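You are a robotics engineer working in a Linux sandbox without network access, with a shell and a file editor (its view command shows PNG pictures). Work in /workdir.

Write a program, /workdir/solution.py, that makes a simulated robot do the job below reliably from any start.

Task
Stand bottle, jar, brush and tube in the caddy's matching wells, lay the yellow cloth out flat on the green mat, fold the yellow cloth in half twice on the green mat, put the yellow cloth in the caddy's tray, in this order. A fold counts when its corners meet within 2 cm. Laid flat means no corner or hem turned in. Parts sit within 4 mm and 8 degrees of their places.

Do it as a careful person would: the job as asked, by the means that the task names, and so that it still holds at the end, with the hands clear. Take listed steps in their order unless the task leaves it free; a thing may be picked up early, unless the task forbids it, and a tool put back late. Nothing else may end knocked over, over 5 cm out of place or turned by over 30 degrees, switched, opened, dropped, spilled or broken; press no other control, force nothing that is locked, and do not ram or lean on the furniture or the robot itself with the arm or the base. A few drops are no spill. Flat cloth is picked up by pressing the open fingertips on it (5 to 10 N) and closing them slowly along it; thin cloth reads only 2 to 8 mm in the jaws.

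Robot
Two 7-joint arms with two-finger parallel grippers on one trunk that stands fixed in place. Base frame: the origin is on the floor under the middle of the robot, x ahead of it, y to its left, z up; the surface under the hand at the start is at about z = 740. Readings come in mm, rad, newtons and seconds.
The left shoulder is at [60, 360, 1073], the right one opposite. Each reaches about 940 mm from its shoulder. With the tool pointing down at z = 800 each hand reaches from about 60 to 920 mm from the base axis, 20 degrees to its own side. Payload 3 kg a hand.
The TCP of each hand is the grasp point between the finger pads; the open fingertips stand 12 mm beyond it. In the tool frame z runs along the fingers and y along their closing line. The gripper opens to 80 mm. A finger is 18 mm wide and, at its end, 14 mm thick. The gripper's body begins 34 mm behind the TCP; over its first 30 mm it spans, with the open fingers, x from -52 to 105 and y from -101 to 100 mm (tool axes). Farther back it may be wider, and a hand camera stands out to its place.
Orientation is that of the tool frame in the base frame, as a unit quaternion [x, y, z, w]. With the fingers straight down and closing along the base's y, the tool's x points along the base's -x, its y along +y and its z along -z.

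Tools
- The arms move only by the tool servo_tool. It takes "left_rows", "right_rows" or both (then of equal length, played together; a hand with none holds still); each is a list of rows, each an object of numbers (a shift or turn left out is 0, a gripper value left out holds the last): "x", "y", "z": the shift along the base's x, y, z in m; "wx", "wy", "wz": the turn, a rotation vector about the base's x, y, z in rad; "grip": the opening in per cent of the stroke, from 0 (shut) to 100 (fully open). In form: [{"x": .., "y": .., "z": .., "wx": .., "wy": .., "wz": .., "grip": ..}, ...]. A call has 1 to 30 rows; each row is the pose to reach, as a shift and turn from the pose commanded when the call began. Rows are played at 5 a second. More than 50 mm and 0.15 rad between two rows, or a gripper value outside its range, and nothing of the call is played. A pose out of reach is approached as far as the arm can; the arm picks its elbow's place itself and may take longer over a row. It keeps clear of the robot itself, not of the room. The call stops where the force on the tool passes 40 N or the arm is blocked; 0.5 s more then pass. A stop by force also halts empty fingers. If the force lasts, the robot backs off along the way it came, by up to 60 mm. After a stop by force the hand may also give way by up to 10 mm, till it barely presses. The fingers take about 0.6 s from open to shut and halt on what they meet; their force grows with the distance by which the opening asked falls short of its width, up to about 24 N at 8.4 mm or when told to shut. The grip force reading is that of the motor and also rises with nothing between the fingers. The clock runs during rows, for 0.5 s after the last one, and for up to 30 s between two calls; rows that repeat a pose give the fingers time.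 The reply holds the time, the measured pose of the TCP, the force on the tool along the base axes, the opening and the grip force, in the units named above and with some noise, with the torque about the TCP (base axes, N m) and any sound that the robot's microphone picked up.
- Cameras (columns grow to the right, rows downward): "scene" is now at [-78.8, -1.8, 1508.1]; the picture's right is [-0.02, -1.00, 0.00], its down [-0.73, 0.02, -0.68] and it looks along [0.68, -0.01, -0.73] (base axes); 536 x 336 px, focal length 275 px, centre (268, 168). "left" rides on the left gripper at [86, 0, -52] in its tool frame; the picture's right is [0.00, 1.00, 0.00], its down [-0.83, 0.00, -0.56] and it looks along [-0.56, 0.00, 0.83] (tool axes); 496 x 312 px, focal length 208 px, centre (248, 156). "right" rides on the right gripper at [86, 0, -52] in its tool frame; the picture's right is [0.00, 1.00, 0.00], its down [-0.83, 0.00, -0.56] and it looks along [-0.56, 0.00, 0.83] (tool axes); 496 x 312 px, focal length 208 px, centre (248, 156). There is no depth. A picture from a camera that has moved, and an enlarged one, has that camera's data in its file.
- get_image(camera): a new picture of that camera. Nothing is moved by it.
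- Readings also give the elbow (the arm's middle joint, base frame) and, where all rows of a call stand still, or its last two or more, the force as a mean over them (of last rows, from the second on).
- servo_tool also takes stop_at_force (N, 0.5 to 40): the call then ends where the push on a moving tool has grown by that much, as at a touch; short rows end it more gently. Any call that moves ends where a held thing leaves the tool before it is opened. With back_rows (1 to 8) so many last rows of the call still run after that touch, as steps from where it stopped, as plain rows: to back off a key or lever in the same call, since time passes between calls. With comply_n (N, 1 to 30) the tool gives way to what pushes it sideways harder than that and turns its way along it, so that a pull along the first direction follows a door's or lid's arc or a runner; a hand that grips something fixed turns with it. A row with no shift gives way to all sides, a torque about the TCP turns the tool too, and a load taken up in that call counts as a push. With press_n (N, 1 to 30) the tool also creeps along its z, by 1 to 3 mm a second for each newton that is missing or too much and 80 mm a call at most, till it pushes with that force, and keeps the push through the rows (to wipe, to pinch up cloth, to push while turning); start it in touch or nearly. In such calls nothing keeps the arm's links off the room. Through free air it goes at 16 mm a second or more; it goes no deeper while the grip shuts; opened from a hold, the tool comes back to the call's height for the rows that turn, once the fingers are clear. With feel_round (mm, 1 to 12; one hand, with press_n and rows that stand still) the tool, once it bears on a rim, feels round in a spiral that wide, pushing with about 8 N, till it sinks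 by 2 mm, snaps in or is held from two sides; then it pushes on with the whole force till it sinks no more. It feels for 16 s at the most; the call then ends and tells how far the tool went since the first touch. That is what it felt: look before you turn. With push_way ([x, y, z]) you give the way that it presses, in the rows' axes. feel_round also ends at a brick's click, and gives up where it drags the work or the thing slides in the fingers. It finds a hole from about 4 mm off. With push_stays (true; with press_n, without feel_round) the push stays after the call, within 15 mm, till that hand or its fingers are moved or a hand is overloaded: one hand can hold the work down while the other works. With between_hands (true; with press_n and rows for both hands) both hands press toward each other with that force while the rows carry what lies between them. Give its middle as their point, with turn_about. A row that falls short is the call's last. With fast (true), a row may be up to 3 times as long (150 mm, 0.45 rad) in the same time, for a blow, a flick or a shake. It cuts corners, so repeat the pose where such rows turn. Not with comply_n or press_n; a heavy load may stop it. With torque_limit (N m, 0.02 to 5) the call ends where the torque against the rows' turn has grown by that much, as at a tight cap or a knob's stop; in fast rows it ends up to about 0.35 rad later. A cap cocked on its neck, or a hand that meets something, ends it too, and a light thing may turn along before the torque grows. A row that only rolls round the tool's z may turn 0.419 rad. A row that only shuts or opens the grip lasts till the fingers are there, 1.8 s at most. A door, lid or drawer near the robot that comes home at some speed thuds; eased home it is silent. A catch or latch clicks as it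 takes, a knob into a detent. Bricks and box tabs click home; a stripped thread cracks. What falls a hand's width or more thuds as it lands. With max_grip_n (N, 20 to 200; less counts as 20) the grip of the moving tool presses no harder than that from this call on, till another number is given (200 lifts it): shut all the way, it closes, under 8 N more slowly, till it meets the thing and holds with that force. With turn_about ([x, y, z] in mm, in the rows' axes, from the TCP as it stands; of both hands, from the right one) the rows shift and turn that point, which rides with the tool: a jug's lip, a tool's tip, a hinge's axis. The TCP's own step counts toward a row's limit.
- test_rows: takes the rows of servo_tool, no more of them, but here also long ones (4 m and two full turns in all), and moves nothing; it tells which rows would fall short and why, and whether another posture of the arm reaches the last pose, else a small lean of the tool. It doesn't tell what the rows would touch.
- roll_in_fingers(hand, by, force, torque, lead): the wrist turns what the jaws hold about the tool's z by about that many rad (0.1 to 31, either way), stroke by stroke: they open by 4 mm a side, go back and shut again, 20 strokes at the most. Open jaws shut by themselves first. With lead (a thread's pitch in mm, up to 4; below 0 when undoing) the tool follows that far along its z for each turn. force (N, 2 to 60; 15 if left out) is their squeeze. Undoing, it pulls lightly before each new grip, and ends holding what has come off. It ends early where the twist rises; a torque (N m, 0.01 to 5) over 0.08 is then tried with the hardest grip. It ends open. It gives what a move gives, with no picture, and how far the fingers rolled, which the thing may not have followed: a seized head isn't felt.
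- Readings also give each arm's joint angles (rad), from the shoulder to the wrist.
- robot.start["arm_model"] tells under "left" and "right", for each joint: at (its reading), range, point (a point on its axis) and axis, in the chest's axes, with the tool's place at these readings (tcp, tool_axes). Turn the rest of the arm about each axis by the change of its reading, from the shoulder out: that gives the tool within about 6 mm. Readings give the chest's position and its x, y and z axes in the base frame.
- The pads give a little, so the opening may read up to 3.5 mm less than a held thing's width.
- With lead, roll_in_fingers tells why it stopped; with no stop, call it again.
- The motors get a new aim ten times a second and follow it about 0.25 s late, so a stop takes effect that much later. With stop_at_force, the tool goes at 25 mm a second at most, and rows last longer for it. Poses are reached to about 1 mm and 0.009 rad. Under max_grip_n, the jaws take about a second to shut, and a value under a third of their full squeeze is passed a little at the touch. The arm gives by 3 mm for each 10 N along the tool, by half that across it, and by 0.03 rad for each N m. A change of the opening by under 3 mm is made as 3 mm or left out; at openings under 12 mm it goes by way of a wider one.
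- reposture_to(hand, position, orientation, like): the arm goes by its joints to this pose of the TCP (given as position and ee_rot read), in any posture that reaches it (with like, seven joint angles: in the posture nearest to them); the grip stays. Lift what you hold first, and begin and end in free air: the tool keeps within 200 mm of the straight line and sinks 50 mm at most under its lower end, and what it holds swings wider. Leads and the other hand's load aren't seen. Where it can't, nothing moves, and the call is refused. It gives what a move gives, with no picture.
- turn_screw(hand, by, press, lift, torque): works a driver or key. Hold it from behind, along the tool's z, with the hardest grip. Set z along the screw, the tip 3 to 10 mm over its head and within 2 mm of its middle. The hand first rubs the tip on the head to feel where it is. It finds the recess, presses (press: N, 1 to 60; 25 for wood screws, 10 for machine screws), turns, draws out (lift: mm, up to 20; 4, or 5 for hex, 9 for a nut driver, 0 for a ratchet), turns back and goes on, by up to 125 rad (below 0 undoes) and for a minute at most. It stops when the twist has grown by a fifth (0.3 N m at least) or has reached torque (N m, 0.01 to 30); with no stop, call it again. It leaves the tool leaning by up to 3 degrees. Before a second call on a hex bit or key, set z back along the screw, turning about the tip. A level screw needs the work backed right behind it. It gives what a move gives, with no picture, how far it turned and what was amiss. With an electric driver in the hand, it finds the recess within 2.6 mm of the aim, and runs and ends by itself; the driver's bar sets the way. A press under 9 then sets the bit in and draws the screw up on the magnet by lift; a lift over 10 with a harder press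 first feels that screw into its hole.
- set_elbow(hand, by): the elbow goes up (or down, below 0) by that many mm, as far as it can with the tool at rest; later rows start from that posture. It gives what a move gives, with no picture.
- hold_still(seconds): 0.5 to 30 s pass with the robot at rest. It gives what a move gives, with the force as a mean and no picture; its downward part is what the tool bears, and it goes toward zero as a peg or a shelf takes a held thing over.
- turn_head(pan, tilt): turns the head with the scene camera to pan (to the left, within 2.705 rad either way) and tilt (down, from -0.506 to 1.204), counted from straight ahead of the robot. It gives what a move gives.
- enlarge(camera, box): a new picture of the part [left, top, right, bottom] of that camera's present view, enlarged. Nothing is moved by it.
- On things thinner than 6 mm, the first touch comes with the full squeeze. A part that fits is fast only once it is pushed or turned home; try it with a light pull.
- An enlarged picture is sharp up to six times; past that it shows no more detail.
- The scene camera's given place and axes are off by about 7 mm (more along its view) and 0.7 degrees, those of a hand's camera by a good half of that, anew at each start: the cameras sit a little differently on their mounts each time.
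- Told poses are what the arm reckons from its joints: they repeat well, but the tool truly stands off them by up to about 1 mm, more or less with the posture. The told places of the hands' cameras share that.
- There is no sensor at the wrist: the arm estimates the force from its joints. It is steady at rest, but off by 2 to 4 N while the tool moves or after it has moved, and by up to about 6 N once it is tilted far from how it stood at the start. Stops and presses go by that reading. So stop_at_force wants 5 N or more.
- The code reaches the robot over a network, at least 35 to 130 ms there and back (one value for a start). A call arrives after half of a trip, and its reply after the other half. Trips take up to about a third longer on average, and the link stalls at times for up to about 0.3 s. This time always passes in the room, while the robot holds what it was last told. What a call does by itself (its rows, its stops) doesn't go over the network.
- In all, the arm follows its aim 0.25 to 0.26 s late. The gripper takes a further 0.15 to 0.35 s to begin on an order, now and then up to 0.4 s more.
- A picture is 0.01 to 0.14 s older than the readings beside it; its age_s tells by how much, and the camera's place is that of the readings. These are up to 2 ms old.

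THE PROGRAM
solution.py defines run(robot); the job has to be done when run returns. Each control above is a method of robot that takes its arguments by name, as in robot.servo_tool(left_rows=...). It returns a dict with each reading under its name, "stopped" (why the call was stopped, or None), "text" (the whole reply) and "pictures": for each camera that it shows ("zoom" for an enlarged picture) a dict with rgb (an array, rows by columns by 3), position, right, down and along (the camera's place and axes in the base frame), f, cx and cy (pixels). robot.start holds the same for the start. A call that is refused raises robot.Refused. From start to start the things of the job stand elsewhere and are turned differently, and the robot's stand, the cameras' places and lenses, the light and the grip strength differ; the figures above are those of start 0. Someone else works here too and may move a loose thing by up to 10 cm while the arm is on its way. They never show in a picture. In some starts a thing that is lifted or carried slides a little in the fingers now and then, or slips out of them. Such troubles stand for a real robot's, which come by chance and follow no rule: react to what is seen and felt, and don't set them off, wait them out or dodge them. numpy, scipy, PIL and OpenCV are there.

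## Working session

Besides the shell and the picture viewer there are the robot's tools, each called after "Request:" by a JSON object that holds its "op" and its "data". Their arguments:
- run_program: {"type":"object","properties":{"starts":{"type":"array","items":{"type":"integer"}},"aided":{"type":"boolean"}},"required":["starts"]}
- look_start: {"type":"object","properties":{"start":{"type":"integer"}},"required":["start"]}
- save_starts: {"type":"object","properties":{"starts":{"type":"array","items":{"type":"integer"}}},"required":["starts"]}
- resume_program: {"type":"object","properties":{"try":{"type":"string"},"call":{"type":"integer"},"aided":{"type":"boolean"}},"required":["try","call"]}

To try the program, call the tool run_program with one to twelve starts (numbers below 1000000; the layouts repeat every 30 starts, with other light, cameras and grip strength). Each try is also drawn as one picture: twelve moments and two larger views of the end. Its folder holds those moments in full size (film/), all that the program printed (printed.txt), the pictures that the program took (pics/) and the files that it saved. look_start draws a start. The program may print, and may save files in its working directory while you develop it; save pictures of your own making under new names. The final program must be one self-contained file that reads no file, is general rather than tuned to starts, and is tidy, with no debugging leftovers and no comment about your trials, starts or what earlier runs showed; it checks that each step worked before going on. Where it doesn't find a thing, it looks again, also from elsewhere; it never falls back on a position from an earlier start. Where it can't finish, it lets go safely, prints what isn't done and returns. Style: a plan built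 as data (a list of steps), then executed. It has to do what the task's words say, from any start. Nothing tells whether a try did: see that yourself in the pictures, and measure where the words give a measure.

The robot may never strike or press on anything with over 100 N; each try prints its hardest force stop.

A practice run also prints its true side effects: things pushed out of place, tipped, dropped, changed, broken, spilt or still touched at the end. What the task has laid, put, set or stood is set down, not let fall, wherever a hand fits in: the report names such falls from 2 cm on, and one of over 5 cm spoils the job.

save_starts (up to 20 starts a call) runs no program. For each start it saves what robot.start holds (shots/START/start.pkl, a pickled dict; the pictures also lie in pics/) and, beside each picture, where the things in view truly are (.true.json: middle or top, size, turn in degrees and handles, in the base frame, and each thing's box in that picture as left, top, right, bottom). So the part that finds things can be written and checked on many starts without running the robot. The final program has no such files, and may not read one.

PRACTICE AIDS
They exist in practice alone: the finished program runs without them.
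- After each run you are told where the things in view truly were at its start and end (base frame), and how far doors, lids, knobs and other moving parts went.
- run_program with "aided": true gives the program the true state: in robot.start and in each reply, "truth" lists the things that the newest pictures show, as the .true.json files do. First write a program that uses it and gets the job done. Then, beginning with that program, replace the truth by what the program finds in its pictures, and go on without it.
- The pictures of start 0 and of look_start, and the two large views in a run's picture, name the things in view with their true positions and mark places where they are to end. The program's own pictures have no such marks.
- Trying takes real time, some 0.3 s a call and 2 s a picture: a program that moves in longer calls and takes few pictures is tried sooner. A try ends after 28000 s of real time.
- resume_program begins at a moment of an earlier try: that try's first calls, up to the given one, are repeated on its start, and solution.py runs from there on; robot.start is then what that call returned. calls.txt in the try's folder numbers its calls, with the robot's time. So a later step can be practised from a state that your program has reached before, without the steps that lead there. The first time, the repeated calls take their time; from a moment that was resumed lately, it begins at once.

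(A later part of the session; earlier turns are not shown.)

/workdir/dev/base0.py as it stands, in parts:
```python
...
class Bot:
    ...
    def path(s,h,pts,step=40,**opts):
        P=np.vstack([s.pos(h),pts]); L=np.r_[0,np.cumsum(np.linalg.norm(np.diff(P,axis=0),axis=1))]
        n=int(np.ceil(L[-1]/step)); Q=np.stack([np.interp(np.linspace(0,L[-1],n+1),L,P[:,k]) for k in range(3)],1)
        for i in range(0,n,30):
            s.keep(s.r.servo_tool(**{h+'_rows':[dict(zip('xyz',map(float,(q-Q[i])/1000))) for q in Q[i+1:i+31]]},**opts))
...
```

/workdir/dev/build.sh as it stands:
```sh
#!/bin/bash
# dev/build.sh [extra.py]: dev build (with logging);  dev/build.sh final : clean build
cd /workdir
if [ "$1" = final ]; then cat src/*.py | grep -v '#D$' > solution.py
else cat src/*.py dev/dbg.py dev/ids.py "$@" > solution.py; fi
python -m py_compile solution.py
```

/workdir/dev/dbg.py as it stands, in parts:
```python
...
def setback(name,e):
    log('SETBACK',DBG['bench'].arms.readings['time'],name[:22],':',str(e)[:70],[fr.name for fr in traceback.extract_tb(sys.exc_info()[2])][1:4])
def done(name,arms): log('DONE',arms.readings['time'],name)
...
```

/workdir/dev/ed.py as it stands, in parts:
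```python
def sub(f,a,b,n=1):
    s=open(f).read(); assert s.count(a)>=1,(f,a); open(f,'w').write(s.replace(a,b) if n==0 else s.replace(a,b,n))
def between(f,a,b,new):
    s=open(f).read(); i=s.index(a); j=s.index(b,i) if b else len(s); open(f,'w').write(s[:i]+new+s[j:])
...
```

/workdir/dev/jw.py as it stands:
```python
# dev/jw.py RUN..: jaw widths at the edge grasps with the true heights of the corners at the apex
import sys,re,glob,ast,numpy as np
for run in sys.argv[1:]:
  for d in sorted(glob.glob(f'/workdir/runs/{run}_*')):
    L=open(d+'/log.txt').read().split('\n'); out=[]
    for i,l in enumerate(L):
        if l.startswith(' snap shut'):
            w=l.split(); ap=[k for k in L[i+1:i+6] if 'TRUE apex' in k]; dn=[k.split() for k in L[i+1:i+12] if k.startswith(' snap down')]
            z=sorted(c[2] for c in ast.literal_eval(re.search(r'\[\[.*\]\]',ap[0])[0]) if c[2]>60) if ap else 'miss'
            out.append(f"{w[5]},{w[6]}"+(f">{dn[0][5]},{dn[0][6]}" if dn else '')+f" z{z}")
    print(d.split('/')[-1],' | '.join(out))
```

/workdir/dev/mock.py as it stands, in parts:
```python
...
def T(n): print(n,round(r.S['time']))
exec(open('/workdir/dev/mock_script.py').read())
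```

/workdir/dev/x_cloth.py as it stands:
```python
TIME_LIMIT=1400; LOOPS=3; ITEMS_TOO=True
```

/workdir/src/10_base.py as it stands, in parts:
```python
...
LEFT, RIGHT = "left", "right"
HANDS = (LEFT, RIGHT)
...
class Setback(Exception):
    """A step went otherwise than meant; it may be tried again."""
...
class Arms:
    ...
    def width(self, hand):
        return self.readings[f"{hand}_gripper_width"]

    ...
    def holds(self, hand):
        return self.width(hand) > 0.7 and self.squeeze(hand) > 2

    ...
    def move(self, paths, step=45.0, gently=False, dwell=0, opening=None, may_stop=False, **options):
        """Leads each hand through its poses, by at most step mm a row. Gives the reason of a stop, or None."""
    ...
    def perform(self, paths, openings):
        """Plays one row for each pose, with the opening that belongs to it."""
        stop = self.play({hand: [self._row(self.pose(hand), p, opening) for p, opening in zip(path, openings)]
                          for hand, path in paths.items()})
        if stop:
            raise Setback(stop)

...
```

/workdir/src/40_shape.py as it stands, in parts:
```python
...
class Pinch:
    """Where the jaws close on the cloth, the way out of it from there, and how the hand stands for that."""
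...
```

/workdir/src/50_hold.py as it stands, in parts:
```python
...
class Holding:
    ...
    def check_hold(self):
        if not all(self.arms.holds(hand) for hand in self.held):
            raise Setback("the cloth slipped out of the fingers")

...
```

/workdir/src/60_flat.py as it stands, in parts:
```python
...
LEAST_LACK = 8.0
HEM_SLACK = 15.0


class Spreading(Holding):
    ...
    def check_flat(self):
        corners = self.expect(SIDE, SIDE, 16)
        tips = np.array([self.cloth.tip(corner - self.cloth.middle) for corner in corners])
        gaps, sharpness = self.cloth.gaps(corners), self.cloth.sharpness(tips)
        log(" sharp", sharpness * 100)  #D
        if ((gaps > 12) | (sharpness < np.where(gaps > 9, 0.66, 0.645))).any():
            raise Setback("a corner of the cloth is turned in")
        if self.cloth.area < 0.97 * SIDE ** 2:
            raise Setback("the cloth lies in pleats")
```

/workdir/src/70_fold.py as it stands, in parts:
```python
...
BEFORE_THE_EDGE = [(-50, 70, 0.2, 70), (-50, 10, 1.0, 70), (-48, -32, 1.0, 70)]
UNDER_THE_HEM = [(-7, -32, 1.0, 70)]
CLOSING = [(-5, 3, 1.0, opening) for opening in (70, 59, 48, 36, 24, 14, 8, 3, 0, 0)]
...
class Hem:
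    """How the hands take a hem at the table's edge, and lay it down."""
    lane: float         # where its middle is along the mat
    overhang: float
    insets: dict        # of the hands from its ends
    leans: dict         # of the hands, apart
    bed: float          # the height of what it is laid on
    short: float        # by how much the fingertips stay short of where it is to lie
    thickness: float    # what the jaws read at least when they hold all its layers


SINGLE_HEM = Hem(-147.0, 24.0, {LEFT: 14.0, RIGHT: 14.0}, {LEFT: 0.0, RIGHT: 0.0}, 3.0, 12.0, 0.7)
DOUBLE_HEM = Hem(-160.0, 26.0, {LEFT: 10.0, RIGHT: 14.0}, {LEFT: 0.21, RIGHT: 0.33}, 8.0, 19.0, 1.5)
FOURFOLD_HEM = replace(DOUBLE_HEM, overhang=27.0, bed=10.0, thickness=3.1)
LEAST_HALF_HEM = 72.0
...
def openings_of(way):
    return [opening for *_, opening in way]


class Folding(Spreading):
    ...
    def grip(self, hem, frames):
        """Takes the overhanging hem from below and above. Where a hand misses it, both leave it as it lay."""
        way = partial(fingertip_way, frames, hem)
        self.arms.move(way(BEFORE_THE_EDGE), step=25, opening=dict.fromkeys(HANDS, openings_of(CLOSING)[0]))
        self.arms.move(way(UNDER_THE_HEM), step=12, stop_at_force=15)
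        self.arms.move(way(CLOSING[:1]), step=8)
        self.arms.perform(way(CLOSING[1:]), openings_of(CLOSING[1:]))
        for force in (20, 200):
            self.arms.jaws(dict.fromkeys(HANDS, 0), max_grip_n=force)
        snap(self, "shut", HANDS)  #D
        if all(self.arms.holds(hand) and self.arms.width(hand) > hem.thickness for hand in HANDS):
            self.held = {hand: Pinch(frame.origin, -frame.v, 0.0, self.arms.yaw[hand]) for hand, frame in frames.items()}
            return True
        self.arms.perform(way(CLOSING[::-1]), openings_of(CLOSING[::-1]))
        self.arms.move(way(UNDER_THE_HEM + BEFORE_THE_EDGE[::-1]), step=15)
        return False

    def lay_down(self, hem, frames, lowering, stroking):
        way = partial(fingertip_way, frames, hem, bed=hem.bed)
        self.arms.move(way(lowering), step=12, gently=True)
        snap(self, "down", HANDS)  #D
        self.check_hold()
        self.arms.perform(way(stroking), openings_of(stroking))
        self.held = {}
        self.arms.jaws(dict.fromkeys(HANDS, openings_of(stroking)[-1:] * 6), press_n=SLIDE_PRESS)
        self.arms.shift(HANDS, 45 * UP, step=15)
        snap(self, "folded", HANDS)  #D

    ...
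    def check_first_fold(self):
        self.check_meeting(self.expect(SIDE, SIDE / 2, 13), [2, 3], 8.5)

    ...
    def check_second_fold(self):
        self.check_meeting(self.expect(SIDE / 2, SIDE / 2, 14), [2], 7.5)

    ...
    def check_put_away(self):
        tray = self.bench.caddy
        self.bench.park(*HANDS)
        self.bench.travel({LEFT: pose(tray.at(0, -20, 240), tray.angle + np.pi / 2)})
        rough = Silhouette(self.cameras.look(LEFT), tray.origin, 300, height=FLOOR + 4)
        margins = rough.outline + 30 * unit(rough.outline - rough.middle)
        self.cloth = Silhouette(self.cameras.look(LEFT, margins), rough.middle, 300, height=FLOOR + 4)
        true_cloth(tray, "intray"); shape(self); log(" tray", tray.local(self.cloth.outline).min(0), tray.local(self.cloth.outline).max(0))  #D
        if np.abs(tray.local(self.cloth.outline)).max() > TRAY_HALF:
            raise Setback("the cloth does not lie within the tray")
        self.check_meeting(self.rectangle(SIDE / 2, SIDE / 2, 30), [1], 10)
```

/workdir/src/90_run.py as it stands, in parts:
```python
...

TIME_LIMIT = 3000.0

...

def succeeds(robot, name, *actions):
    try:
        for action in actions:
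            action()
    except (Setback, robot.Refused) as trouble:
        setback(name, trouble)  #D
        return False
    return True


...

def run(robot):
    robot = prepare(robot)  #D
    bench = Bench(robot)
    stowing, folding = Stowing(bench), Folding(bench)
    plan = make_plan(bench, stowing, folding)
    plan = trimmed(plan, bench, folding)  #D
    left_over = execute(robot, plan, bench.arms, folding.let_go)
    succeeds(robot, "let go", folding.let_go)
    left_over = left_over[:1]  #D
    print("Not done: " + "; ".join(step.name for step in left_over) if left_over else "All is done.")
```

```bash
cd /workdir; cat dev/pa.py; python dev/pa.py 058 2>&1 | tail -40; python dev/jw.py 058 2>&1 | tail -60
```

```text
# dev/pa.py RUN..: layers (bottom to top) at the stack corner before and after the put-away, against the bottom one
import sys,re,glob,ast,numpy as np
A=[]
for run in sys.argv[1:]:
 for d in sorted(glob.glob(f'/workdir/runs/{run}_*')):
    s=d.split('start')[-1]; L=open(d+'/log.txt').read().split('\n'); order=None
    for i,l in enumerate(L):
        if l.startswith(' hem'):
            T={}; far=[]
            for k in L[i+1:i+24]:
                if 'TRUE' in k and k.split()[1] not in T: T[k.split()[1]]=np.array(ast.literal_eval(re.search(r'\[\[.*\]\]',k)[0]))
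                if k.startswith(' far'): far.append(1)
                if k.startswith(' snap folded') or k.startswith('SETBACK'): break
            if 'folded' not in T: continue
            c=T['hem']; o=np.argsort(c[:,1])
            if np.ptp(c[:,0])>200: top1=set(o[:2]); continue
            if far: near,fr=set(o[:2]),set(o[2:]); order=[*(fr-top1),*(fr&top1),*(near&top1),*(near-top1)]; continue
            if len(order)!=4: continue
            r=[(T[t][order]-T[t][order[0]])[1:] for t in('hem','shut','down','folded')]
            if np.abs(r[0]).max()>40: continue
            f=lambda a:' '.join('%3d'%x for x in np.ravel(a)); A.append(r)
            print(f"{run}_{s:3} v: {f(r[0][:,1])} | shut {f(r[1][:,1])} | down z {f(r[2][:,2])} | end {f(r[3][:,1])}   u: {f(r[0][:,0])} | {f(r[3][:,0])}   z: {f(r[0][:,2])} | {f(r[3][:,2])}")
A=np.array(A); np.set_printoptions(precision=1,suppress=True); print('before',np.median(A[:,0],0).T,'after',np.median(A[:,3],0).T,'sd',A[:,3].std(0).T,sep='\n')
058_61  v:  -3   1  -2 | shut  -4  -1  -7 | down z   2   0   7 | end  -2   4   1   u:   0   2   3 |   2   3   2   z:   3   6  11 |   2   5  10
058_66  v:  12   2   4 | shut   8  -1   5 | down z  -9   1   1 | end  11   4   8   u:   0  -6  -8 |   0  -4  -9   z:   1   6  15 |  -2   3  12
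058_66  v:   1   8   1 | shut  -2   0  -1 | down z   1   0   8 | end   2   5   3   u:   0  -3  -9 |   1  -2  -9   z:   2   6  14 |   4   5  15
058_68  v: -16 -17 -17 | shut -17 -19 -22 | down z  19  22  25 | end -16 -15 -15   u:  14  14  14 |  16  15  11   z:   0   3  12 |   0   5  14
058_68  v:  -5  -1  -5 | shut  -6  -4  -9 | down z   8   8  12 | end  -4  -1  -2   u:  -4   3   0 |  -1  10   4   z:   0  15  17 |   1  11  13
058_77  v:   2   5   2 | shut -14 -12 -17 | down z  17  13  20 | end   7  14  13   u:  -2  -6  -6 |   6   3   1   z:   2   5  12 |   5   7  13
058_78  v:   4   4   2 | shut   2   1  -2 | down z  -3  -1   3 | end   4   6   6   u:  -3   1  -2 |   3   9   3   z:   2   6   6 |   1   4   6
058_80  v:  -1  -3  -3 | shut  -1  -6  -7 | down z   0   5   8 | end   0   0  -1   u:  -7   1  -1 |  -6   0  -5   z:   2   7  10 |   2   6  10
058_84  v:  -3   3   0 | shut  -1   1  -2 | down z   1  -3   3 | end  11  18  17   u:  -6   7  -3 |  -2   9   0   z:   0  -1   7 |   1   0   8
058_84  v:   1   5   0 | shut   1   2  -2 | down z  -2  -3   2 | end   4  12  11   u:   0   5   1 |   3   9   4   z:   1   3   5 |  -2  -2   2
058_87  v:   3   0  -3 | shut   1  -3  -1 | down z  -1   2   7 | end   4   7   4   u:   0   0  -1 |   1   0  -3   z:   2   3   9 |   0   1   8
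before
[[ 0.  1. -1.]
 [ 1.  2.  0.]
 [ 2.  6. 11.]]
after
[[ 1.  3.  1.]
 [ 4.  5.  4.]
 [ 1.  5. 10.]]
sd
[[5.3 5.7 5.7]
 [7.3 8.3 8.3]
 [2.1 3.4 3.7]]
058_start60 1.8,1.8>1.8,1.8 z[155, 169]
058_start61 1.9,1.9>1.9,1.9 z[157, 161] | 2.4,2.7>2.4,2.4 z[159, 163] | 6.2,4.6>4.9,4.6 z[200, 201, 203, 207] | 2.7,1.9>2.4,1.9 z[140, 157] | 2.4,2.4>2.4,2.4 z[158, 164]
058_start63 2.1,1.8>2.1,1.8 z[157, 161]
058_start64 2.0,2.8>2.0,2.8 z[148, 158] | 2.6,2.1>2.6,2.0 z[167] | 6.0,3.7>5.9,3.7 z[69, 204, 206, 208]
058_start66 2.2,2.2>2.2,1.8 z[149, 158] | 2.5,2.5>2.2,2.5 z[163, 165] | 6.8,4.3>6.1,4.3 z[200, 203, 210, 210] | 2.2,2.5>2.2,2.5 z[147, 156] | 2.9,2.5>2.5,2.5 z[166, 166] | 5.0,4.3>4.7,4.3 z[204, 204, 206, 210]
058_start68 1.9,1.9>1.9,1.9 z[158, 162] | 2.2,2.9>2.2,2.6 z[159, 164] | 5.8,4.5>5.4,4.8 z[185, 204, 206, 210] | 1.9,1.9>1.9,1.9 z[159, 162] | 2.2,11.2>2.2,10.9 z[151, 164] | 4.5,4.2>4.2,4.2 z[198, 205, 206, 209]
058_start73 
058_start77 1.9,1.9>1.9,1.9 z[160, 167] | 2.3,2.7>2.3,2.3 z[159, 163] | 5.3,4.2>4.6,3.8 z[190, 203, 207, 209]
058_start78 1.9,1.9>1.9,1.9 z[162, 163] | 2.4,2.6>2.4,2.6 z[167, 168] | 5.1,4.2>4.5,4.2 z[208, 209, 212, 213]
058_start80 1.8,1.8>1.8,1.8 z[161, 165] | 2.1,2.6>2.1,2.3 z[167, 167] | 4.9,3.9>4.7,3.9 z[205, 205, 210, 213]
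058_start84 1.9,1.9>1.9,1.9 z[154, 162] | 2.3,2.7>1.9,2.7 z[163, 168] | 3.8,3.8>3.8,3.8 z[203, 206, 207, 208] | 1.9,1.9>1.9,1.9 z[158, 162] | 2.3,2.3>2.3,2.7 z[166, 168] | 3.8,4.2>3.4,3.8 z[206, 207, 209, 211]
058_start87 2.1,1.8>2.1,1.8 z[158, 163] | 2.1,2.4>2.1,2.4 z[163, 165] | 6.0,3.9>5.1,3.9 z[207, 208, 210, 214]
```

```bash
cd /workdir; cat > /tmp/e1.py <<'EOF'
import sys; sys.path.insert(0,'/workdir/dev')
from ed import *
sub(F,"if ((gaps > 12) | (sharpness < np.where(gaps > 9, 0.66, 0.645))).any():","if ((gaps > CORNER_GAPS) | (sharpness < np.where(gaps > 9, 0.66, 0.645))).any():")
sub(F,"HEM_SLACK = 15.0\n","HEM_SLACK = 15.0\nCORNER_GAPS = (12.0, 12.0, 7.5, 7.5)\n")
sub(G,"thickness: float    # what the jaws read at least when they hold all its layers","thickness: float    # what the right jaws read at least when they hold all its layers")
sub(G,"{LEFT: 0.21, RIGHT: 0.33}, 8.0, 19.0, 1.5)","{LEFT: 0.21, RIGHT: 0.33}, 8.0, 19.0, 2.15)")
sub(G,"bed=10.0, thickness=3.1)","bed=10.0, thickness=3.3)")
between(G,"        if all(self.arms.holds(hand) and self.arms.width(hand) > hem.thickness for hand in HANDS):","    def lay_down(",
'''        is_held, is_whole = all(map(self.arms.holds, HANDS)), self.arms.width(RIGHT) > hem.thickness
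        if is_held and is_whole:
            self.held = {hand: Pinch(frame.origin, -frame.v, 0.0, self.arms.yaw[hand])
                         for hand, frame in frames.items()}
            return True
        self.arms.perform(way(CLOSING[::-1]), openings_of(CLOSING[::-1]))
        self.arms.move(way(UNDER_THE_HEM + BEFORE_THE_EDGE[::-1]), step=15)
        if is_held:
            raise Setback("a layer of the hem lies short of the others")
        return False

''')
EOF
cat dev/ed.py; python /tmp/e1.py; grep -n "is_held" -B8 -A14 src/70_fold.py | sed -n 1,60p
```

```text
def sub(f,a,b,n=1):
    s=open(f).read(); assert s.count(a)>=1,(f,a); open(f,'w').write(s.replace(a,b) if n==0 else s.replace(a,b,n))
def between(f,a,b,new):
    s=open(f).read(); i=s.index(a); j=s.index(b,i) if b else len(s); open(f,'w').write(s[:i]+new+s[j:])
B,S,I,H,K,F,G,R=['/workdir/src/'+n for n in('10_base.py','20_see.py','30_items.py','40_shape.py','50_hold.py','60_flat.py','70_fold.py','90_run.py')]
126-        way = partial(fingertip_way, frames, hem)
127-        self.arms.move(way(BEFORE_THE_EDGE), step=25, opening=dict.fromkeys(HANDS, openings_of(CLOSING)[0]))
128-        self.arms.move(way(UNDER_THE_HEM), step=12, stop_at_force=15)
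129-        self.arms.move(way(CLOSING[:1]), step=8)
130-        self.arms.perform(way(CLOSING[1:]), openings_of(CLOSING[1:]))
131-        for force in (20, 200):
132-            self.arms.jaws(dict.fromkeys(HANDS, 0), max_grip_n=force)
133-        snap(self, "shut", HANDS)  #D
134:        is_held, is_whole = all(map(self.arms.holds, HANDS)), self.arms.width(RIGHT) > hem.thickness
135:        if is_held and is_whole:
136-            self.held = {hand: Pinch(frame.origin, -frame.v, 0.0, self.arms.yaw[hand])
137-                         for hand, frame in frames.items()}
138-            return True
139-        self.arms.perform(way(CLOSING[::-1]), openings_of(CLOSING[::-1]))
140-        self.arms.move(way(UNDER_THE_HEM + BEFORE_THE_EDGE[::-1]), step=15)
141:        if is_held:
142-            raise Setback("a layer of the hem lies short of the others")
143-        return False
144-
145-    def lay_down(self, hem, frames, lowering, stroking):
146-        way = partial(fingertip_way, frames, hem, bed=hem.bed)
147-        self.arms.move(way(lowering), step=12, gently=True)
148-        snap(self, "down", HANDS)  #D
149-        self.check_hold()
150-        self.arms.perform(way(stroking), openings_of(stroking))
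151-        self.held = {}
152-        self.arms.jaws(dict.fromkeys(HANDS, openings_of(stroking)[-1:] * 6), press_n=SLIDE_PRESS)
153-        self.arms.shift(HANDS, 45 * UP, step=15)
154-        snap(self, "folded", HANDS)  #D
155-
```

```bash
cd /workdir; cat > /tmp/e2.py <<'EOF'
import sys; sys.path.insert(0,'/workdir/dev')
from ed import *
sub(G,'''        is_held, is_whole = all(map(self.arms.holds, HANDS)), self.arms.width(RIGHT) > hem.thickness
        if is_held and is_whole:
''','''        is_held = all(map(self.arms.holds, HANDS))
        if is_held and self.has_all_layers(hem):
''')
sub(G,'''    def lay_down(self, hem, frames, lowering, stroking):''','''    def has_all_layers(self, hem):
        return self.arms.width(RIGHT) > hem.thickness

    def lay_down(self, hem, frames, lowering, stroking):''')
sub(G,'''        self.check_hold()
        self.arms.perform(way(stroking), openings_of(stroking))
''','''        self.check_hold()
        if not self.has_all_layers(hem):
            raise Setback("a layer of the hem slipped out of the fingers")
        self.arms.perform(way(stroking), openings_of(stroking))
''')
sub(G,"[2, 3], 8.5)","[2, 3], 11.5)")
sub(G,"[2], 7.5)","[2], 8.5)")
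sub(G,"[1], 10)","[1], 12)")
sub(R,"TIME_LIMIT = 3000.0","TIME_LIMIT = 4000.0")
EOF
python /tmp/e2.py; cat src/30_items.py
```

```text
# ---------------------------------------------------------------- the workplace

OVER_ALL = 130.0
LEAST_REACH = 340.0


def hand_points(p, opening):
    """Points on the gripper's body, camera and fingers in a pose."""
    bar = [(x, y) for x in np.linspace(-32, 32, 6) for y in np.linspace(-101, 101, 15)]
    stalk = [(x, y) for x in np.linspace(-52, 105, 13) for y in np.linspace(-22, 22, 4)]
    body = [(x, y, z) for x, y in bar + stalk for z in (-34, -49, -64, -85)]
    fingers = [(x, side * (opening / 2 + y), z) for x in (-9, -3, 3, 9) for side in (-1, 1)
               for y, z in (*((y, FINGERTIP) for y in np.linspace(0, 14, 5)), (17, -10), (24, -30))]
    return p[:3] + rotation(p).apply(body), p[:3] + rotation(p).apply(fingers)


def clearance(points, bodies):
    return min((body.distance(points) for body in bodies), default=np.inf)


def arm_balls(hand, p):
    """Balls, as middles and radii, that fill the gripper, the wrist and the forearm's end in a pose."""
    wrist = p[:3] - np.outer([110, 160, 210, 260], rotation(p).apply(UP))
    forearm = wrist[2] - np.outer([-35, 88, 170], towards(bearing(hand, p))) + np.outer([0, 0, 40], UP)
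    gripper = np.vstack(hand_points(p, STROKE))
    return np.vstack([wrist, forearm, gripper]), np.r_[[58] * 5, [85] * 2, [4] * len(gripper)]


def gap_between(poses):
    (lefts, left_radii), (rights, right_radii) = (arm_balls(hand, poses[hand]) for hand in HANDS)
    return (np.linalg.norm(lefts[:, None] - rights, axis=2) - left_radii[:, None] - right_radii).min()


def parting(p, other):
    """The shift that gives a hand room from the other one, where that is close."""
    return np.clip(240 - apart(p, other), 0, 60) * unit(level(p[:3] - other[:3], 0))


class Bench:
    """The robot at its table, with what it has last seen there."""

    def __init__(self, robot):
        self.arms = Arms(robot)
        self.cameras = Cameras(self.arms)
        self.mat = self.mat_half = self.caddy = None
        self.bodies = {}

    def park(self, *hands):
        """Takes the open hands aside; one by one where they cannot go together."""
        for group in (hands, *zip(hands), *zip(hands)):
            with suppress(Setback):
                self._withdraw([hand for hand in group if not self._is_parked(hand)])
        for hand in hands:
            if self.arms.height(hand) > 80 and (self.arms.is_twisted(hand) or not self._is_parked(hand)):
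                self.arms.reposture(hand, pose(PARKING[hand], 0.0))
        if not all(map(self._is_parked, hands)):
            raise Setback("an arm cannot be taken aside")

    def _is_parked(self, hand):
        return np.linalg.norm(self.arms.position(hand) - PARKING[hand]) < 20

    def _withdraw(self, hands):
        paths = {}
        for hand in hands:
            start = self.arms.pose(hand)
            parted = shifted(start, parting(start, self.arms.position(OTHER[hand])) + max(TABLE + 70 - start[2], 0) * UP)
            parted[:3] = ranged(hand, parted[:3], LEAST_REACH, np.inf)
            raised = shifted(parted, max(TABLE + 150 - parted[2], 0) * UP)
            paths[hand] = [reaching(hand, parted), reaching(hand, raised), pose(PARKING[hand], 0.0)]
        if paths:
            self.arms.move(paths, opening=dict.fromkeys(paths, STROKE))

    def travel(self, targets, openings=None):
        """Takes empty hands to their poses, over all that stands on the table."""
        paths = {}
        for hand, target in targets.items():
            start, end = self.arms.pose(hand), target.copy()
            if apart(start, end) > 60 or abs(start[5] - end[5]) > 0.5:
                end = shifted(end, parting(end, targets[OTHER[hand]])) if OTHER[hand] in targets else end
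                start[2], end[2] = max(start[2], TABLE + OVER_ALL), max(end[2], TABLE + OVER_ALL)
            else:
                start[2] = max(start[2], min(end[2], TABLE + 60))
            paths[hand] = [start, end, target]
        self.arms.move(paths, opening=openings or dict.fromkeys(targets, STROKE), dwell=1)

    def from_rims(self, points):
        """How far each point is from the tray's walls and the row of wells, as seen from above."""
        outside = (np.abs(self.caddy.local(points) - CADDY_MIDDLE) - CADDY_HALF).max(-1)
        return np.maximum(outside, TRAY_HALF - 3 - np.abs(self.caddy.local(points)).max(-1))

    def ground(self, points):
        """The height of the caddy's floor or of the table under each point."""
        return np.where((np.abs(self.caddy.local(points) - CADDY_MIDDLE) < CADDY_HALF).all(-1), FLOOR, 0.0)

    def is_over_mat(self, points, margin=0.0):
        return bool((np.abs(self.mat.local(points)) < self.mat_half + margin).all())

    def others(self, item=None):
        return [body for body in self.bodies.values() if body.item is not item]

    def room(self, points, item=None):
        """How far the points keep from the caddy's rims and from the items but one."""
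        over_rims = np.maximum(self.from_rims(points), points[..., 2] - TABLE - RIM)
        return min(clearance(points, self.others(item)), over_rims.min())

    def look_round(self):
        """Finds the mat and the caddy, first from the head and then from the hands."""
        self.park(*HANDS)
        for pan in (None, -0.4, 0.4, 0.0):
            if pan is not None:
                self.arms.robot.turn_head(pan=pan, tilt=0.8)
            scene = self.cameras.look("scene")
            try:
                self.mat, self.mat_half = find_mat(scene)
                break
            except Setback:
                continue
        else:
            raise Setback("the green mat is not in sight")
        self._calibrate(RIGHT, self.mat.at(-50, -150, 360), self.mat.angle + np.pi / 2)
        self.survey_mat()
        self.park(RIGHT)
        near = spot_caddy(scene, self.mat.origin)
        self._calibrate(LEFT, level(near, TABLE + 270) - 50 * self.mat.u, self.mat.angle)
        self.caddy = find_caddy(self.cameras.look(LEFT), near)

    def _calibrate(self, hand, point, yaw):
        for turn in (0.0, 0.6, -0.6, 1.2):
            self.travel({hand: pose(point, yaw + turn)})
            try:
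                return self.cameras.calibrate(hand)
            except Setback:
                continue
        raise Setback(f"the {hand} camera does not show the finger pads clearly")

    def survey_mat(self):
        self.travel({RIGHT: pose(self.mat.at(-50, -150, 360), self.mat.angle + np.pi / 2)})
        self.mat, self.mat_half = find_mat(self.cameras.look(RIGHT))
        log("mat", self.mat.origin, np.degrees(self.mat.angle), self.mat_half)  #D

    def views_of(self, place, height):
        """Pictures of a place from three sides."""
        yaws, views = bearing(LEFT, place) + np.array([1.1, -0.3, -1.7]), []
        for yaw in yaws if self.arms.yaw[LEFT] > yaws[1] else yaws[::-1]:
            self.travel({LEFT: reaching(LEFT, pose(level(place, TABLE + height) - (0.5 * height - 60) * towards(yaw), yaw))})
            self.arms.unwind(LEFT)
            views.append(self.cameras.look(LEFT))
        return views

    def survey_caddy(self):
        """Finds the caddy and the items anew; looks around for what shows badly, and closely at what has strayed."""
        self.bodies, sightings, doubtful = {}, [], ITEMS
        for place in ((0, 45), (0, 300), (220, 120), (-100, 200)):
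            views = self.views_of(self.caddy.at(*place), 240)
            if not sightings:
                self.caddy = find_caddy(views[1], self.caddy.origin)
            sightings += [self._sight(item, views, self.caddy.at(*place), 300) for item in doubtful]
            best = {body.item: body for body in sorted(sightings, key=lambda body: body.score)}
            doubtful = [item for item in ITEMS if best[item].score < GOOD_SCORE]
            if not doubtful:
                break
        for item, body in best.items():
            if not body.stands or apart(body.foot, self.caddy.origin) > 220:
                best[item] = self._sight(item, self.views_of(body.middle, 170), body.middle, 120)
            if best[item].score < LEAST_SCORE:
                raise Setback(f"the {item.name} is not in sight")
        self.bodies = best

    def _sight(self, item, views, near, half):
        well = self.caddy.at(*item.well, FLOOR)
        return Body(item, well, UP) if Finder(item.top, views).fills(well) else Finder(item, views).anywhere(near, half)


# ---------------------------------------------------------------- standing the items in their wells

OVER_RIMS = RIM + 15.0
MOST_ROLLS = 4
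FREE_TABLE = ((0, 330), (-80, 330), (-80, 390), (0, 390), (110, 300))


class Stowing:
    """Moves the items into their wells, with the left hand. What has fallen over is first stood up on the table."""

    def __init__(self, bench):
        self.bench, self.arms, self.cameras = bench, bench.arms, bench.cameras
        self.held_width = None
        self.rolls = 0

    def is_stowed(self, item):
        body = self.bench.bodies.get(item)
        return body is not None and body.stands and apart(body.foot, self.bench.caddy.at(*item.well)) < 12

    def check(self, last):
        self.bench.survey_caddy()
        for item in ITEMS[:ITEMS.index(last) + 1]:
            if not self.is_stowed(item):
                raise Setback(f"the {item.name} does not stand in its well")

    def restore(self):
        """Sees to the first item that has left its well, if there is one."""
        self.bench.survey_caddy()
        for item in ITEMS:
            if not self.is_stowed(item):
                return self.stand(item)

    def stand(self, item):
        """Does what brings the item nearer to its well, from how all items stand or lie."""
        if not self.bench.bodies:
            self.bench.survey_caddy()
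        fallen = [body for body in self.bench.others() if not body.stands]
        try:
            if fallen:
                self._get_out(max(fallen, key=lambda body: body.middle[2]))
            elif not self.is_stowed(item):
                self._stow(item)
        except Exception:
            if self.arms.holds(LEFT):
                self._lower(shifted(self.arms.pose(LEFT), (14 - self.arms.height(LEFT)) * UP))
            raise
        finally:
            self._release()
        if self.arms.is_twisted(LEFT):
            self.bench.park(LEFT)

    def _stow(self, item):
        bench, foot = self.bench, self.bench.bodies[item].foot
        attitude = self._attitude(item, foot)
        if attitude is None:
            return self._get_out(bench.bodies[item])
        bench.travel({LEFT: pose(bench.caddy.at(*item.well, OVER_ALL), attitude[-1])})
        well = find_well(self.cameras.look(LEFT), item, bench.caddy, bench.others())
        bench.travel({LEFT: pose(level(foot, TABLE + OVER_ALL), attitude[-1])})
        body = Finder(item, [self.cameras.look(LEFT)]).standing(level(foot, TABLE + bench.ground(foot)))
        if body.score < LEAST_SCORE or apart(body.foot, foot) > 9:
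            raise Setback(f"the {item.name} is no longer where it stood")
        start, end = (np.r_[place + item.grip_height * UP, attitude] for place in (body.foot, well))
        self._pick(item, start)
        self._carry(body, start, end)
        self._lower(shifted(end, -2 * UP))
        log(" down", item.name, self.arms.position(LEFT) - end[:3], self.arms.force(LEFT))  #D
        self._check_hold(item)
        if self.arms.position(LEFT)[2] > end[2] + 0.7 * (RIM - FLOOR):
            self._carry(Body(item, well, UP), self.arms.pose(LEFT), start)
            raise Setback(f"the {item.name} met the rim of its well")

    def _attitude(self, item, foot):
        """The turn and lean of the hand that keep it clear of the other items, at both ends of the way; or None."""
        caddy, ranked = self.bench.caddy, []
        places = [place + item.grip_height * UP for place in (foot, caddy.at(*item.well, FLOOR))]
        for yaw in set(yaw_choices(LEFT, places[0], caddy.angle, np.pi / 12)) & set(yaw_choices(LEFT, places[1], caddy.angle, np.pi / 12)):
            for lean in (0.0, 0.26, -0.26, 0.45, -0.45):
                grips = [pose(place, yaw, lean, yaw) for place in places]
                if all(within_reach(LEFT, p) for p in grips):
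                    room = min(self._room(p, Body(item, p[:3] - item.grip_height * UP, UP)) for p in grips)
                    ranked.append((room > 2, min(room, 10) - 10 * abs(lean) - 0.7 * abs(yaw - caddy.angle), grips[0][3:]))
        fits, _, attitude = max(ranked, key=lambda entry: entry[:2], default=(False, 0, None))
        log("attitude", item.name, fits, _, attitude)  #D
        return attitude if fits else None

    def _room(self, p, body):
        """How far the open hand in this pose about the body keeps from all that it must not touch."""
        gripper, fingers = hand_points(p, self._opening(body.item))
        points = np.vstack([gripper, fingers])
        over_ground = points[:, 2] - TABLE - self.bench.ground(points)
        return min(self.bench.room(points, body.item), body.distance(gripper) + 4,
                   over_ground[:len(gripper)].min(), 3 * over_ground.min())

    def _get_out(self, body):
        """Takes a body to the free table. Where the hand lacks room, rolls it clear or takes a neighbour away."""
        if self._set_aside(body):
            self.rolls = 0
        elif not body.stands and self.rolls < MOST_ROLLS and self._roll_clear(body):
            self.rolls += 1
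        else:
            self.rolls = 0
            loose = [other for other in self.bench.others(body.item)
                     if not self.is_stowed(other.item) and apart(other.middle, body.middle) < 140]
            if not any(map(self._set_aside, sorted(loose, key=lambda other: apart(other.middle, body.middle)))):
                raise Setback(f"there is no room to grip the {body.item.name}")

    def _set_aside(self, body):
        """Stands the body on the free table, or lays it there ready for that. Tells whether there was a way to."""
        item = body.item
        spots = [ranged(LEFT, self.bench.caddy.at(*place), LEAST_REACH, 700)
                 for place in (FREE_TABLE[::-1] if body.stands else FREE_TABLE)]
        spot = max(spots, key=lambda spot: min(clearance(spot, self.bench.others(item)), 150))
        _, start, end = max(self._handlings(body, spot), key=lambda choice: choice[0], default=(0, None, None))
        if start is None:
            return False
        log("ACT raise", item.name, _, start, end, round(np.degrees(body.carried(start, end).tilt)))  #D
        self.bench.travel({LEFT: np.r_[level(start, TABLE + OVER_ALL), start[3:]]})
        self._pick(item, start)
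        self._carry(body, start, end)
        above = level(end, max(TABLE + 75, self.arms.position(LEFT)[2]))
        turned_round = pose(above, end[5], start[3:5] @ towards(start[5])[:2], end[5])
        self.arms.move({LEFT: [np.r_[above, start[3:]], turned_round, np.r_[above, end[3:]], shifted(end, 12 * UP)]}, step=20)
        self._lower(shifted(end, -7 * UP))
        return True

    def _handlings(self, body, spot):
        """Ranked pairs of poses: one that grips the body across its axis, and one that stands or lays it on the spot."""
        item, course = body.item, heading(body.axis)
        is_upright = body.tilt < 0.1
        yaws = yaw_choices(LEFT, body.middle, course, np.pi / 6 if is_upright else np.pi)
        heights = (item.grip_height,) if is_upright else item.side_grips
        for yaw, lean, height, short in product(yaws, np.linspace(-0.56, 0.56, 17), heights, (0, 4, 7)):
            start = pose(body.at(height), yaw, lean, yaw)
            start[:3] -= short * rotation(start).apply(UP)
            room = self._room(start, body) if within_reach(LEFT, start) else 0
            if room < 2.5:
                continue
            tilt = body.tilt * np.cos(yaw - course)
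            for kept, merit in (*((np.clip(tilt, -share * item.sway, share * item.sway), 12 - 3 * share) for share in (0, 0.5, 1)),
                                (np.copysign(np.pi / 2, tilt), 0)):
                end_lean = lean + tilt - kept
                end_yaw = bearing(LEFT, spot) + (1.45 if merit else 0.4 - np.pi * (tilt > 0))
                end = pose(spot, end_yaw, end_lean, end_yaw)
                end[2] -= body.carried(start, end).bottom
                end_room = self._room(end, body.carried(start, end)) if abs(end_lean) < 1.35 and within_reach(LEFT, end) else 0
                if end_room > 4:
                    yield merit + min(room, 7) + min(end_room, 12) / 2 - short / 2 - 2 * abs(lean), start, end

    def _roll_clear(self, body):
        """Rolls a lying item under the shut fingertips, away from what it lies against. Tells whether it could."""
        ranked = []
        for sign, turn, height in product((1, -1), (0, 0.5, 1, 1.5), body.item.side_grips[:2]):
            way = sign * towards(heading(body.axis) + np.pi / 2)
            top = body.at(height) + (body.item.radius + FINGERTIP) * UP - 6 * way
            for yaw in yaw_choices(LEFT, top, heading(body.axis) + turn * np.pi):
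                start = pose(top, yaw)
                hand = np.vstack([part for t in (0, 20, 40) for part in hand_points(shifted(start, t * way), 0)])
                if within_reach(LEFT, start) and self.bench.room(hand, body.item) > 1.5:
                    ahead = np.linspace(body.foot, body.at(body.item.height), 6) + (body.item.radius + 12) * way
                    ranked.append((self.bench.room(ahead * [1, 1, 0] + (TABLE + 10) * UP, body.item) - 3 * (turn % 1), start, way))
        if not ranked:
            return False
        _, start, way = max(ranked, key=lambda entry: entry[0])
        log("ACT roll", body.item.name, _, start, way)  #D
        self.bench.travel({LEFT: np.r_[level(start, TABLE + OVER_ALL), start[3:]]}, {LEFT: 0})
        self.arms.move({LEFT: shifted(start, 12 * UP)}, step=20)
        self._lower(shifted(start, -5 * UP))
        self.arms.shift([LEFT], 38 * way, step=4, press_n=6, may_stop=True)
        return True

    @staticmethod
    def _opening(item):
        return 2 * item.radius + 15

    def _pick(self, item, grip):
        self.arms.move({LEFT: [np.r_[level(grip, TABLE + OVER_ALL), grip[3:]], np.r_[level(grip, TABLE + 115), grip[3:]]]},
                       opening={LEFT: self._opening(item)}, dwell=2)
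        self.arms.move({LEFT: grip}, step=5, stop_at_force=8, may_stop=True)
        if np.linalg.norm(self.arms.position(LEFT) - grip[:3]) > 5:
            raise Setback(f"the hand met something on its way to the {item.name}")
        self.arms.jaws({LEFT: [0, 0]})
        log(" grip", self.arms.width(LEFT), self.arms.squeeze(LEFT))  #D
        self.held_width = self.arms.width(LEFT)
        if not -6 < self.held_width - 2 * item.radius < 3:
            raise Setback(f"the jaws did not close on the {item.name}")

    def _check_hold(self, item):
        if abs(self.arms.width(LEFT) - self.held_width) > 2:
            raise Setback(f"the {item.name} slid in the fingers")

    def _carry(self, body, start, end):
        """Takes the held body till the hand is over the end, as low and as straight as the rims and the items allow.

        A body that slides or swings down would drag the caddy along. So there is room for the swing, and it feels
        for its hold before and on a rim.
        """
        swing = 0 if body.stands else np.linalg.norm(body.outline - start[:3], axis=1).max() - start[2] + TABLE + body.bottom
        load = np.vstack([body.outline, *hand_points(start, 2 * body.item.radius)])
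        vias = [level(self.bench.caddy.at(u, v), start[2]) for u in range(-90, 91, 30) for v in range(-75, 256, 30)]
        vias = sorted(vias, key=lambda via: apart(start, via) + apart(via, end))[:40]
        for least, via in product((FLOOR + 6, OVER_RIMS, 65, 105), [(start[:3] + end[:3]) / 2, *vias]):
            track = np.r_[np.linspace(start[:3], via, 15), np.linspace(via, end[:3], 15)[1:]]
            shifts = (track - start[:3]) * [1, 1, 0]
            at_rims = self.bench.from_rims(body.outline + shifts[:, None]).min(1) < 12
            needs = np.maximum(least, (OVER_RIMS + swing) * at_rims)
            heights = (needs - np.linalg.norm(shifts - shifts[:, None], axis=2)).max(1)
            shifts[:, 2] = np.maximum(heights - body.bottom, 6)
            if clearance(load + shifts[:, None], self.bench.others(body.item)) > 7:
                break
        log(" way", least, self.bench.caddy.local(via), shifts[::4, 2])  #D
        first = np.argmax(at_rims)
        onward = first + np.argmax(np.linalg.norm(track[first:] - track[first], axis=1) > 20)
        for leg in filter(len, np.split(shifts, [first + 1, onward + 1])):
            self.arms.move({LEFT: [shifted(start, shift) for shift in leg]}, step=20, gently=True, dwell=1)
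            self._check_hold(body.item)

    def _lower(self, p):
        self.arms.move({LEFT: p}, step=4, stop_at_force=6, may_stop=True)

    def _release(self):
        """Opens the hand, if it holds something, and lifts it clear."""
        if self.arms.holds(LEFT):
            self.arms.jaws({LEFT: np.minimum(self.arms.width(LEFT) + np.array([5, 10, 15, 15]), STROKE)})
        if self.arms.height(LEFT) < OVER_ALL - 10:
            self.arms.shift([LEFT], (OVER_ALL - self.arms.height(LEFT)) * UP, step=25)
```

```bash
cd /workdir; cat > /tmp/e3.py <<'EOF'
import sys; sys.path.insert(0,'/workdir/dev')
from ed import *
between(R,"def succeeds(","def run(",'''def succeeds(arms, name, *actions):
    """Whether the actions went through; what stopped them is reported, so that the hands can still be cleared."""
    try:
        for action in actions:
            action()
    except Exception as trouble:
        setback(name, trouble)  #D
        report(arms, f"{name}: {trouble}")
        return False
    return True


def report(arms, text):
    print(f"{arms.readings['time']:5.0f} s  {text}")


def execute(plan, arms, recover):
    """Works through the plan. After a setback it goes back to the last step whose result is still there."""
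    index = 0
    while index < len(plan) and plan[index].tries > 0 and arms.readings["time"] < TIME_LIMIT:
        step = plan[index]
        step.tries -= 1
        has_acted = succeeds(arms, step.name, step.act)
        if not has_acted:
            succeeds(arms, "let go", recover)
        if (has_acted or not step.builds_on_last) and succeeds(arms, step.name, step.check):
            done(step.name, arms)  #D
            report(arms, f"{step.name}: done")
            index += 1
            continue
        while plan[index].builds_on_last and not succeeds(arms, plan[index - 1].name, plan[index - 1].check):
            index -= 1
    return plan[index:]


''')
sub(R,"execute(robot, plan, bench.arms","execute(plan, bench.arms")
sub(R,'succeeds(robot, "let go", folding.let_go)','succeeds(bench.arms, "let go", folding.let_go)')
EOF
python /tmp/e3.py; dev/build.sh final; awk 'length>120{print FILENAME":"FNR": "length": "$0}' src/*.py | grep -v '#D$'
```

```text
src/20_see.py:135: 122:         contrast += (np.minimum(change, 0.08) * ndimage.binary_erosion(is_plain, np.ones((9, 9)), border_value=1)).mean(1)
src/20_see.py:192: 122:     fits = [climb(lambda x: line_strength(lines, grid, turned(rims, x[2]) + x[:2]), np.array(guess[1:]), [1.5, 1.5, 0.01])
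src/20_see.py:229: 127:             face = [(radius * way + h * UP, way) for way in ring[[-8, -4, 0, 4, 8]] for h in np.linspace(low + 2, high - 2, 5)]
src/20_see.py:275: 127:                                               for view, fits in zip(self.views, self.fits)), (0, 0), self.item.parts[0][2] / 8)
src/20_see.py:301: 123:         sums = sum(self._evidence(view, fits, guesses[:, :3], guesses[:, 3:]) for view, fits in zip(self.views, self.fits))
src/20_see.py:316: 122:         step = max(1.0, 1.3 * np.linalg.norm(view.position - middles[0]) / view.focal) * unit(sideways + endways) @ frames
src/30_items.py:66: 121:             parted = shifted(start, parting(start, self.arms.position(OTHER[hand])) + max(TABLE + 70 - start[2], 0) * UP)
src/30_items.py:145: 125:             self.travel({LEFT: reaching(LEFT, pose(level(place, TABLE + height) - (0.5 * height - 60) * towards(yaw), yaw))})
src/30_items.py:250: 139:         for yaw in set(yaw_choices(LEFT, places[0], caddy.angle, np.pi / 12)) & set(yaw_choices(LEFT, places[1], caddy.angle, np.pi / 12)):
src/30_items.py:255: 122:                     ranked.append((room > 2, min(room, 10) - 10 * abs(lean) - 0.7 * abs(yaw - caddy.angle), grips[0][3:]))
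src/30_items.py:296: 126:         self.arms.move({LEFT: [np.r_[above, start[3:]], turned_round, np.r_[above, end[3:]], shifted(end, 12 * UP)]}, step=20)
src/30_items.py:301: 121:         """Ranked pairs of poses: one that grips the body across its axis, and one that stands or lays it on the spot."""
src/30_items.py:313: 131:             for kept, merit in (*((np.clip(tilt, -share * item.sway, share * item.sway), 12 - 3 * share) for share in (0, 0.5, 1)),
src/30_items.py:319: 127:                 end_room = self._room(end, body.carried(start, end)) if abs(end_lean) < 1.35 and within_reach(LEFT, end) else 0
src/30_items.py:334: 131:                     ranked.append((self.bench.room(ahead * [1, 1, 0] + (TABLE + 10) * UP, body.item) - 3 * (turn % 1), start, way))
src/30_items.py:350: 123:         self.arms.move({LEFT: [np.r_[level(grip, TABLE + OVER_ALL), grip[3:]], np.r_[level(grip, TABLE + 115), grip[3:]]]},
src/30_items.py:371: 125:         swing = 0 if body.stands else np.linalg.norm(body.outline - start[:3], axis=1).max() - start[2] + TABLE + body.bottom
src/50_hold.py:56: 124:                 and (beside is None or min(gap_between({hand: pinch.pose(h), OTHER[hand]: beside}) for h in (14, 62)) > 12))
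src/50_hold.py:87: 121:         ends = (Pinch(line.at(u, 0), line.v, STROKE_OPENING, heading(-outward)) for u in np.linspace(end, start, 12)[:6])
src/50_hold.py:152: 124:                 corner = self.look(hand, pinch.point + 30 * pinch.outward, 70, 0.5).corner(-edge.v, SIDEWAYS[hand] * edge.u)
src/60_flat.py:92: 125:         self.carry({RIGHT: [top - way * LEFTWARD - drop * UP for way, drop in ((0, 60), (15, 105), (130, 205), (295, 290))]})
src/60_flat.py:132: 123:                    for u, turn, height in ((55, 0.75, 240), (-60, 1.1, 130), (-165, 1.5, 45), (-208, 1.62, 20))], span, 25)
src/60_flat.py:168: 121:                     anchors = [line.at(there[1] + sign * inset, v) for v in (0, -40, -80) for inset in (35, 65, 95, 125)]
src/90_run.py:23: 125:         Step("fold the cloth in half", partial(folding.fold, SINGLE_HEM), folding.check_first_fold, 40, builds_on_last=True),
src/90_run.py:25: 132:         Step("fold the cloth in half again", partial(folding.fold, DOUBLE_HEM), folding.check_second_fold, 40, builds_on_last=True),
```

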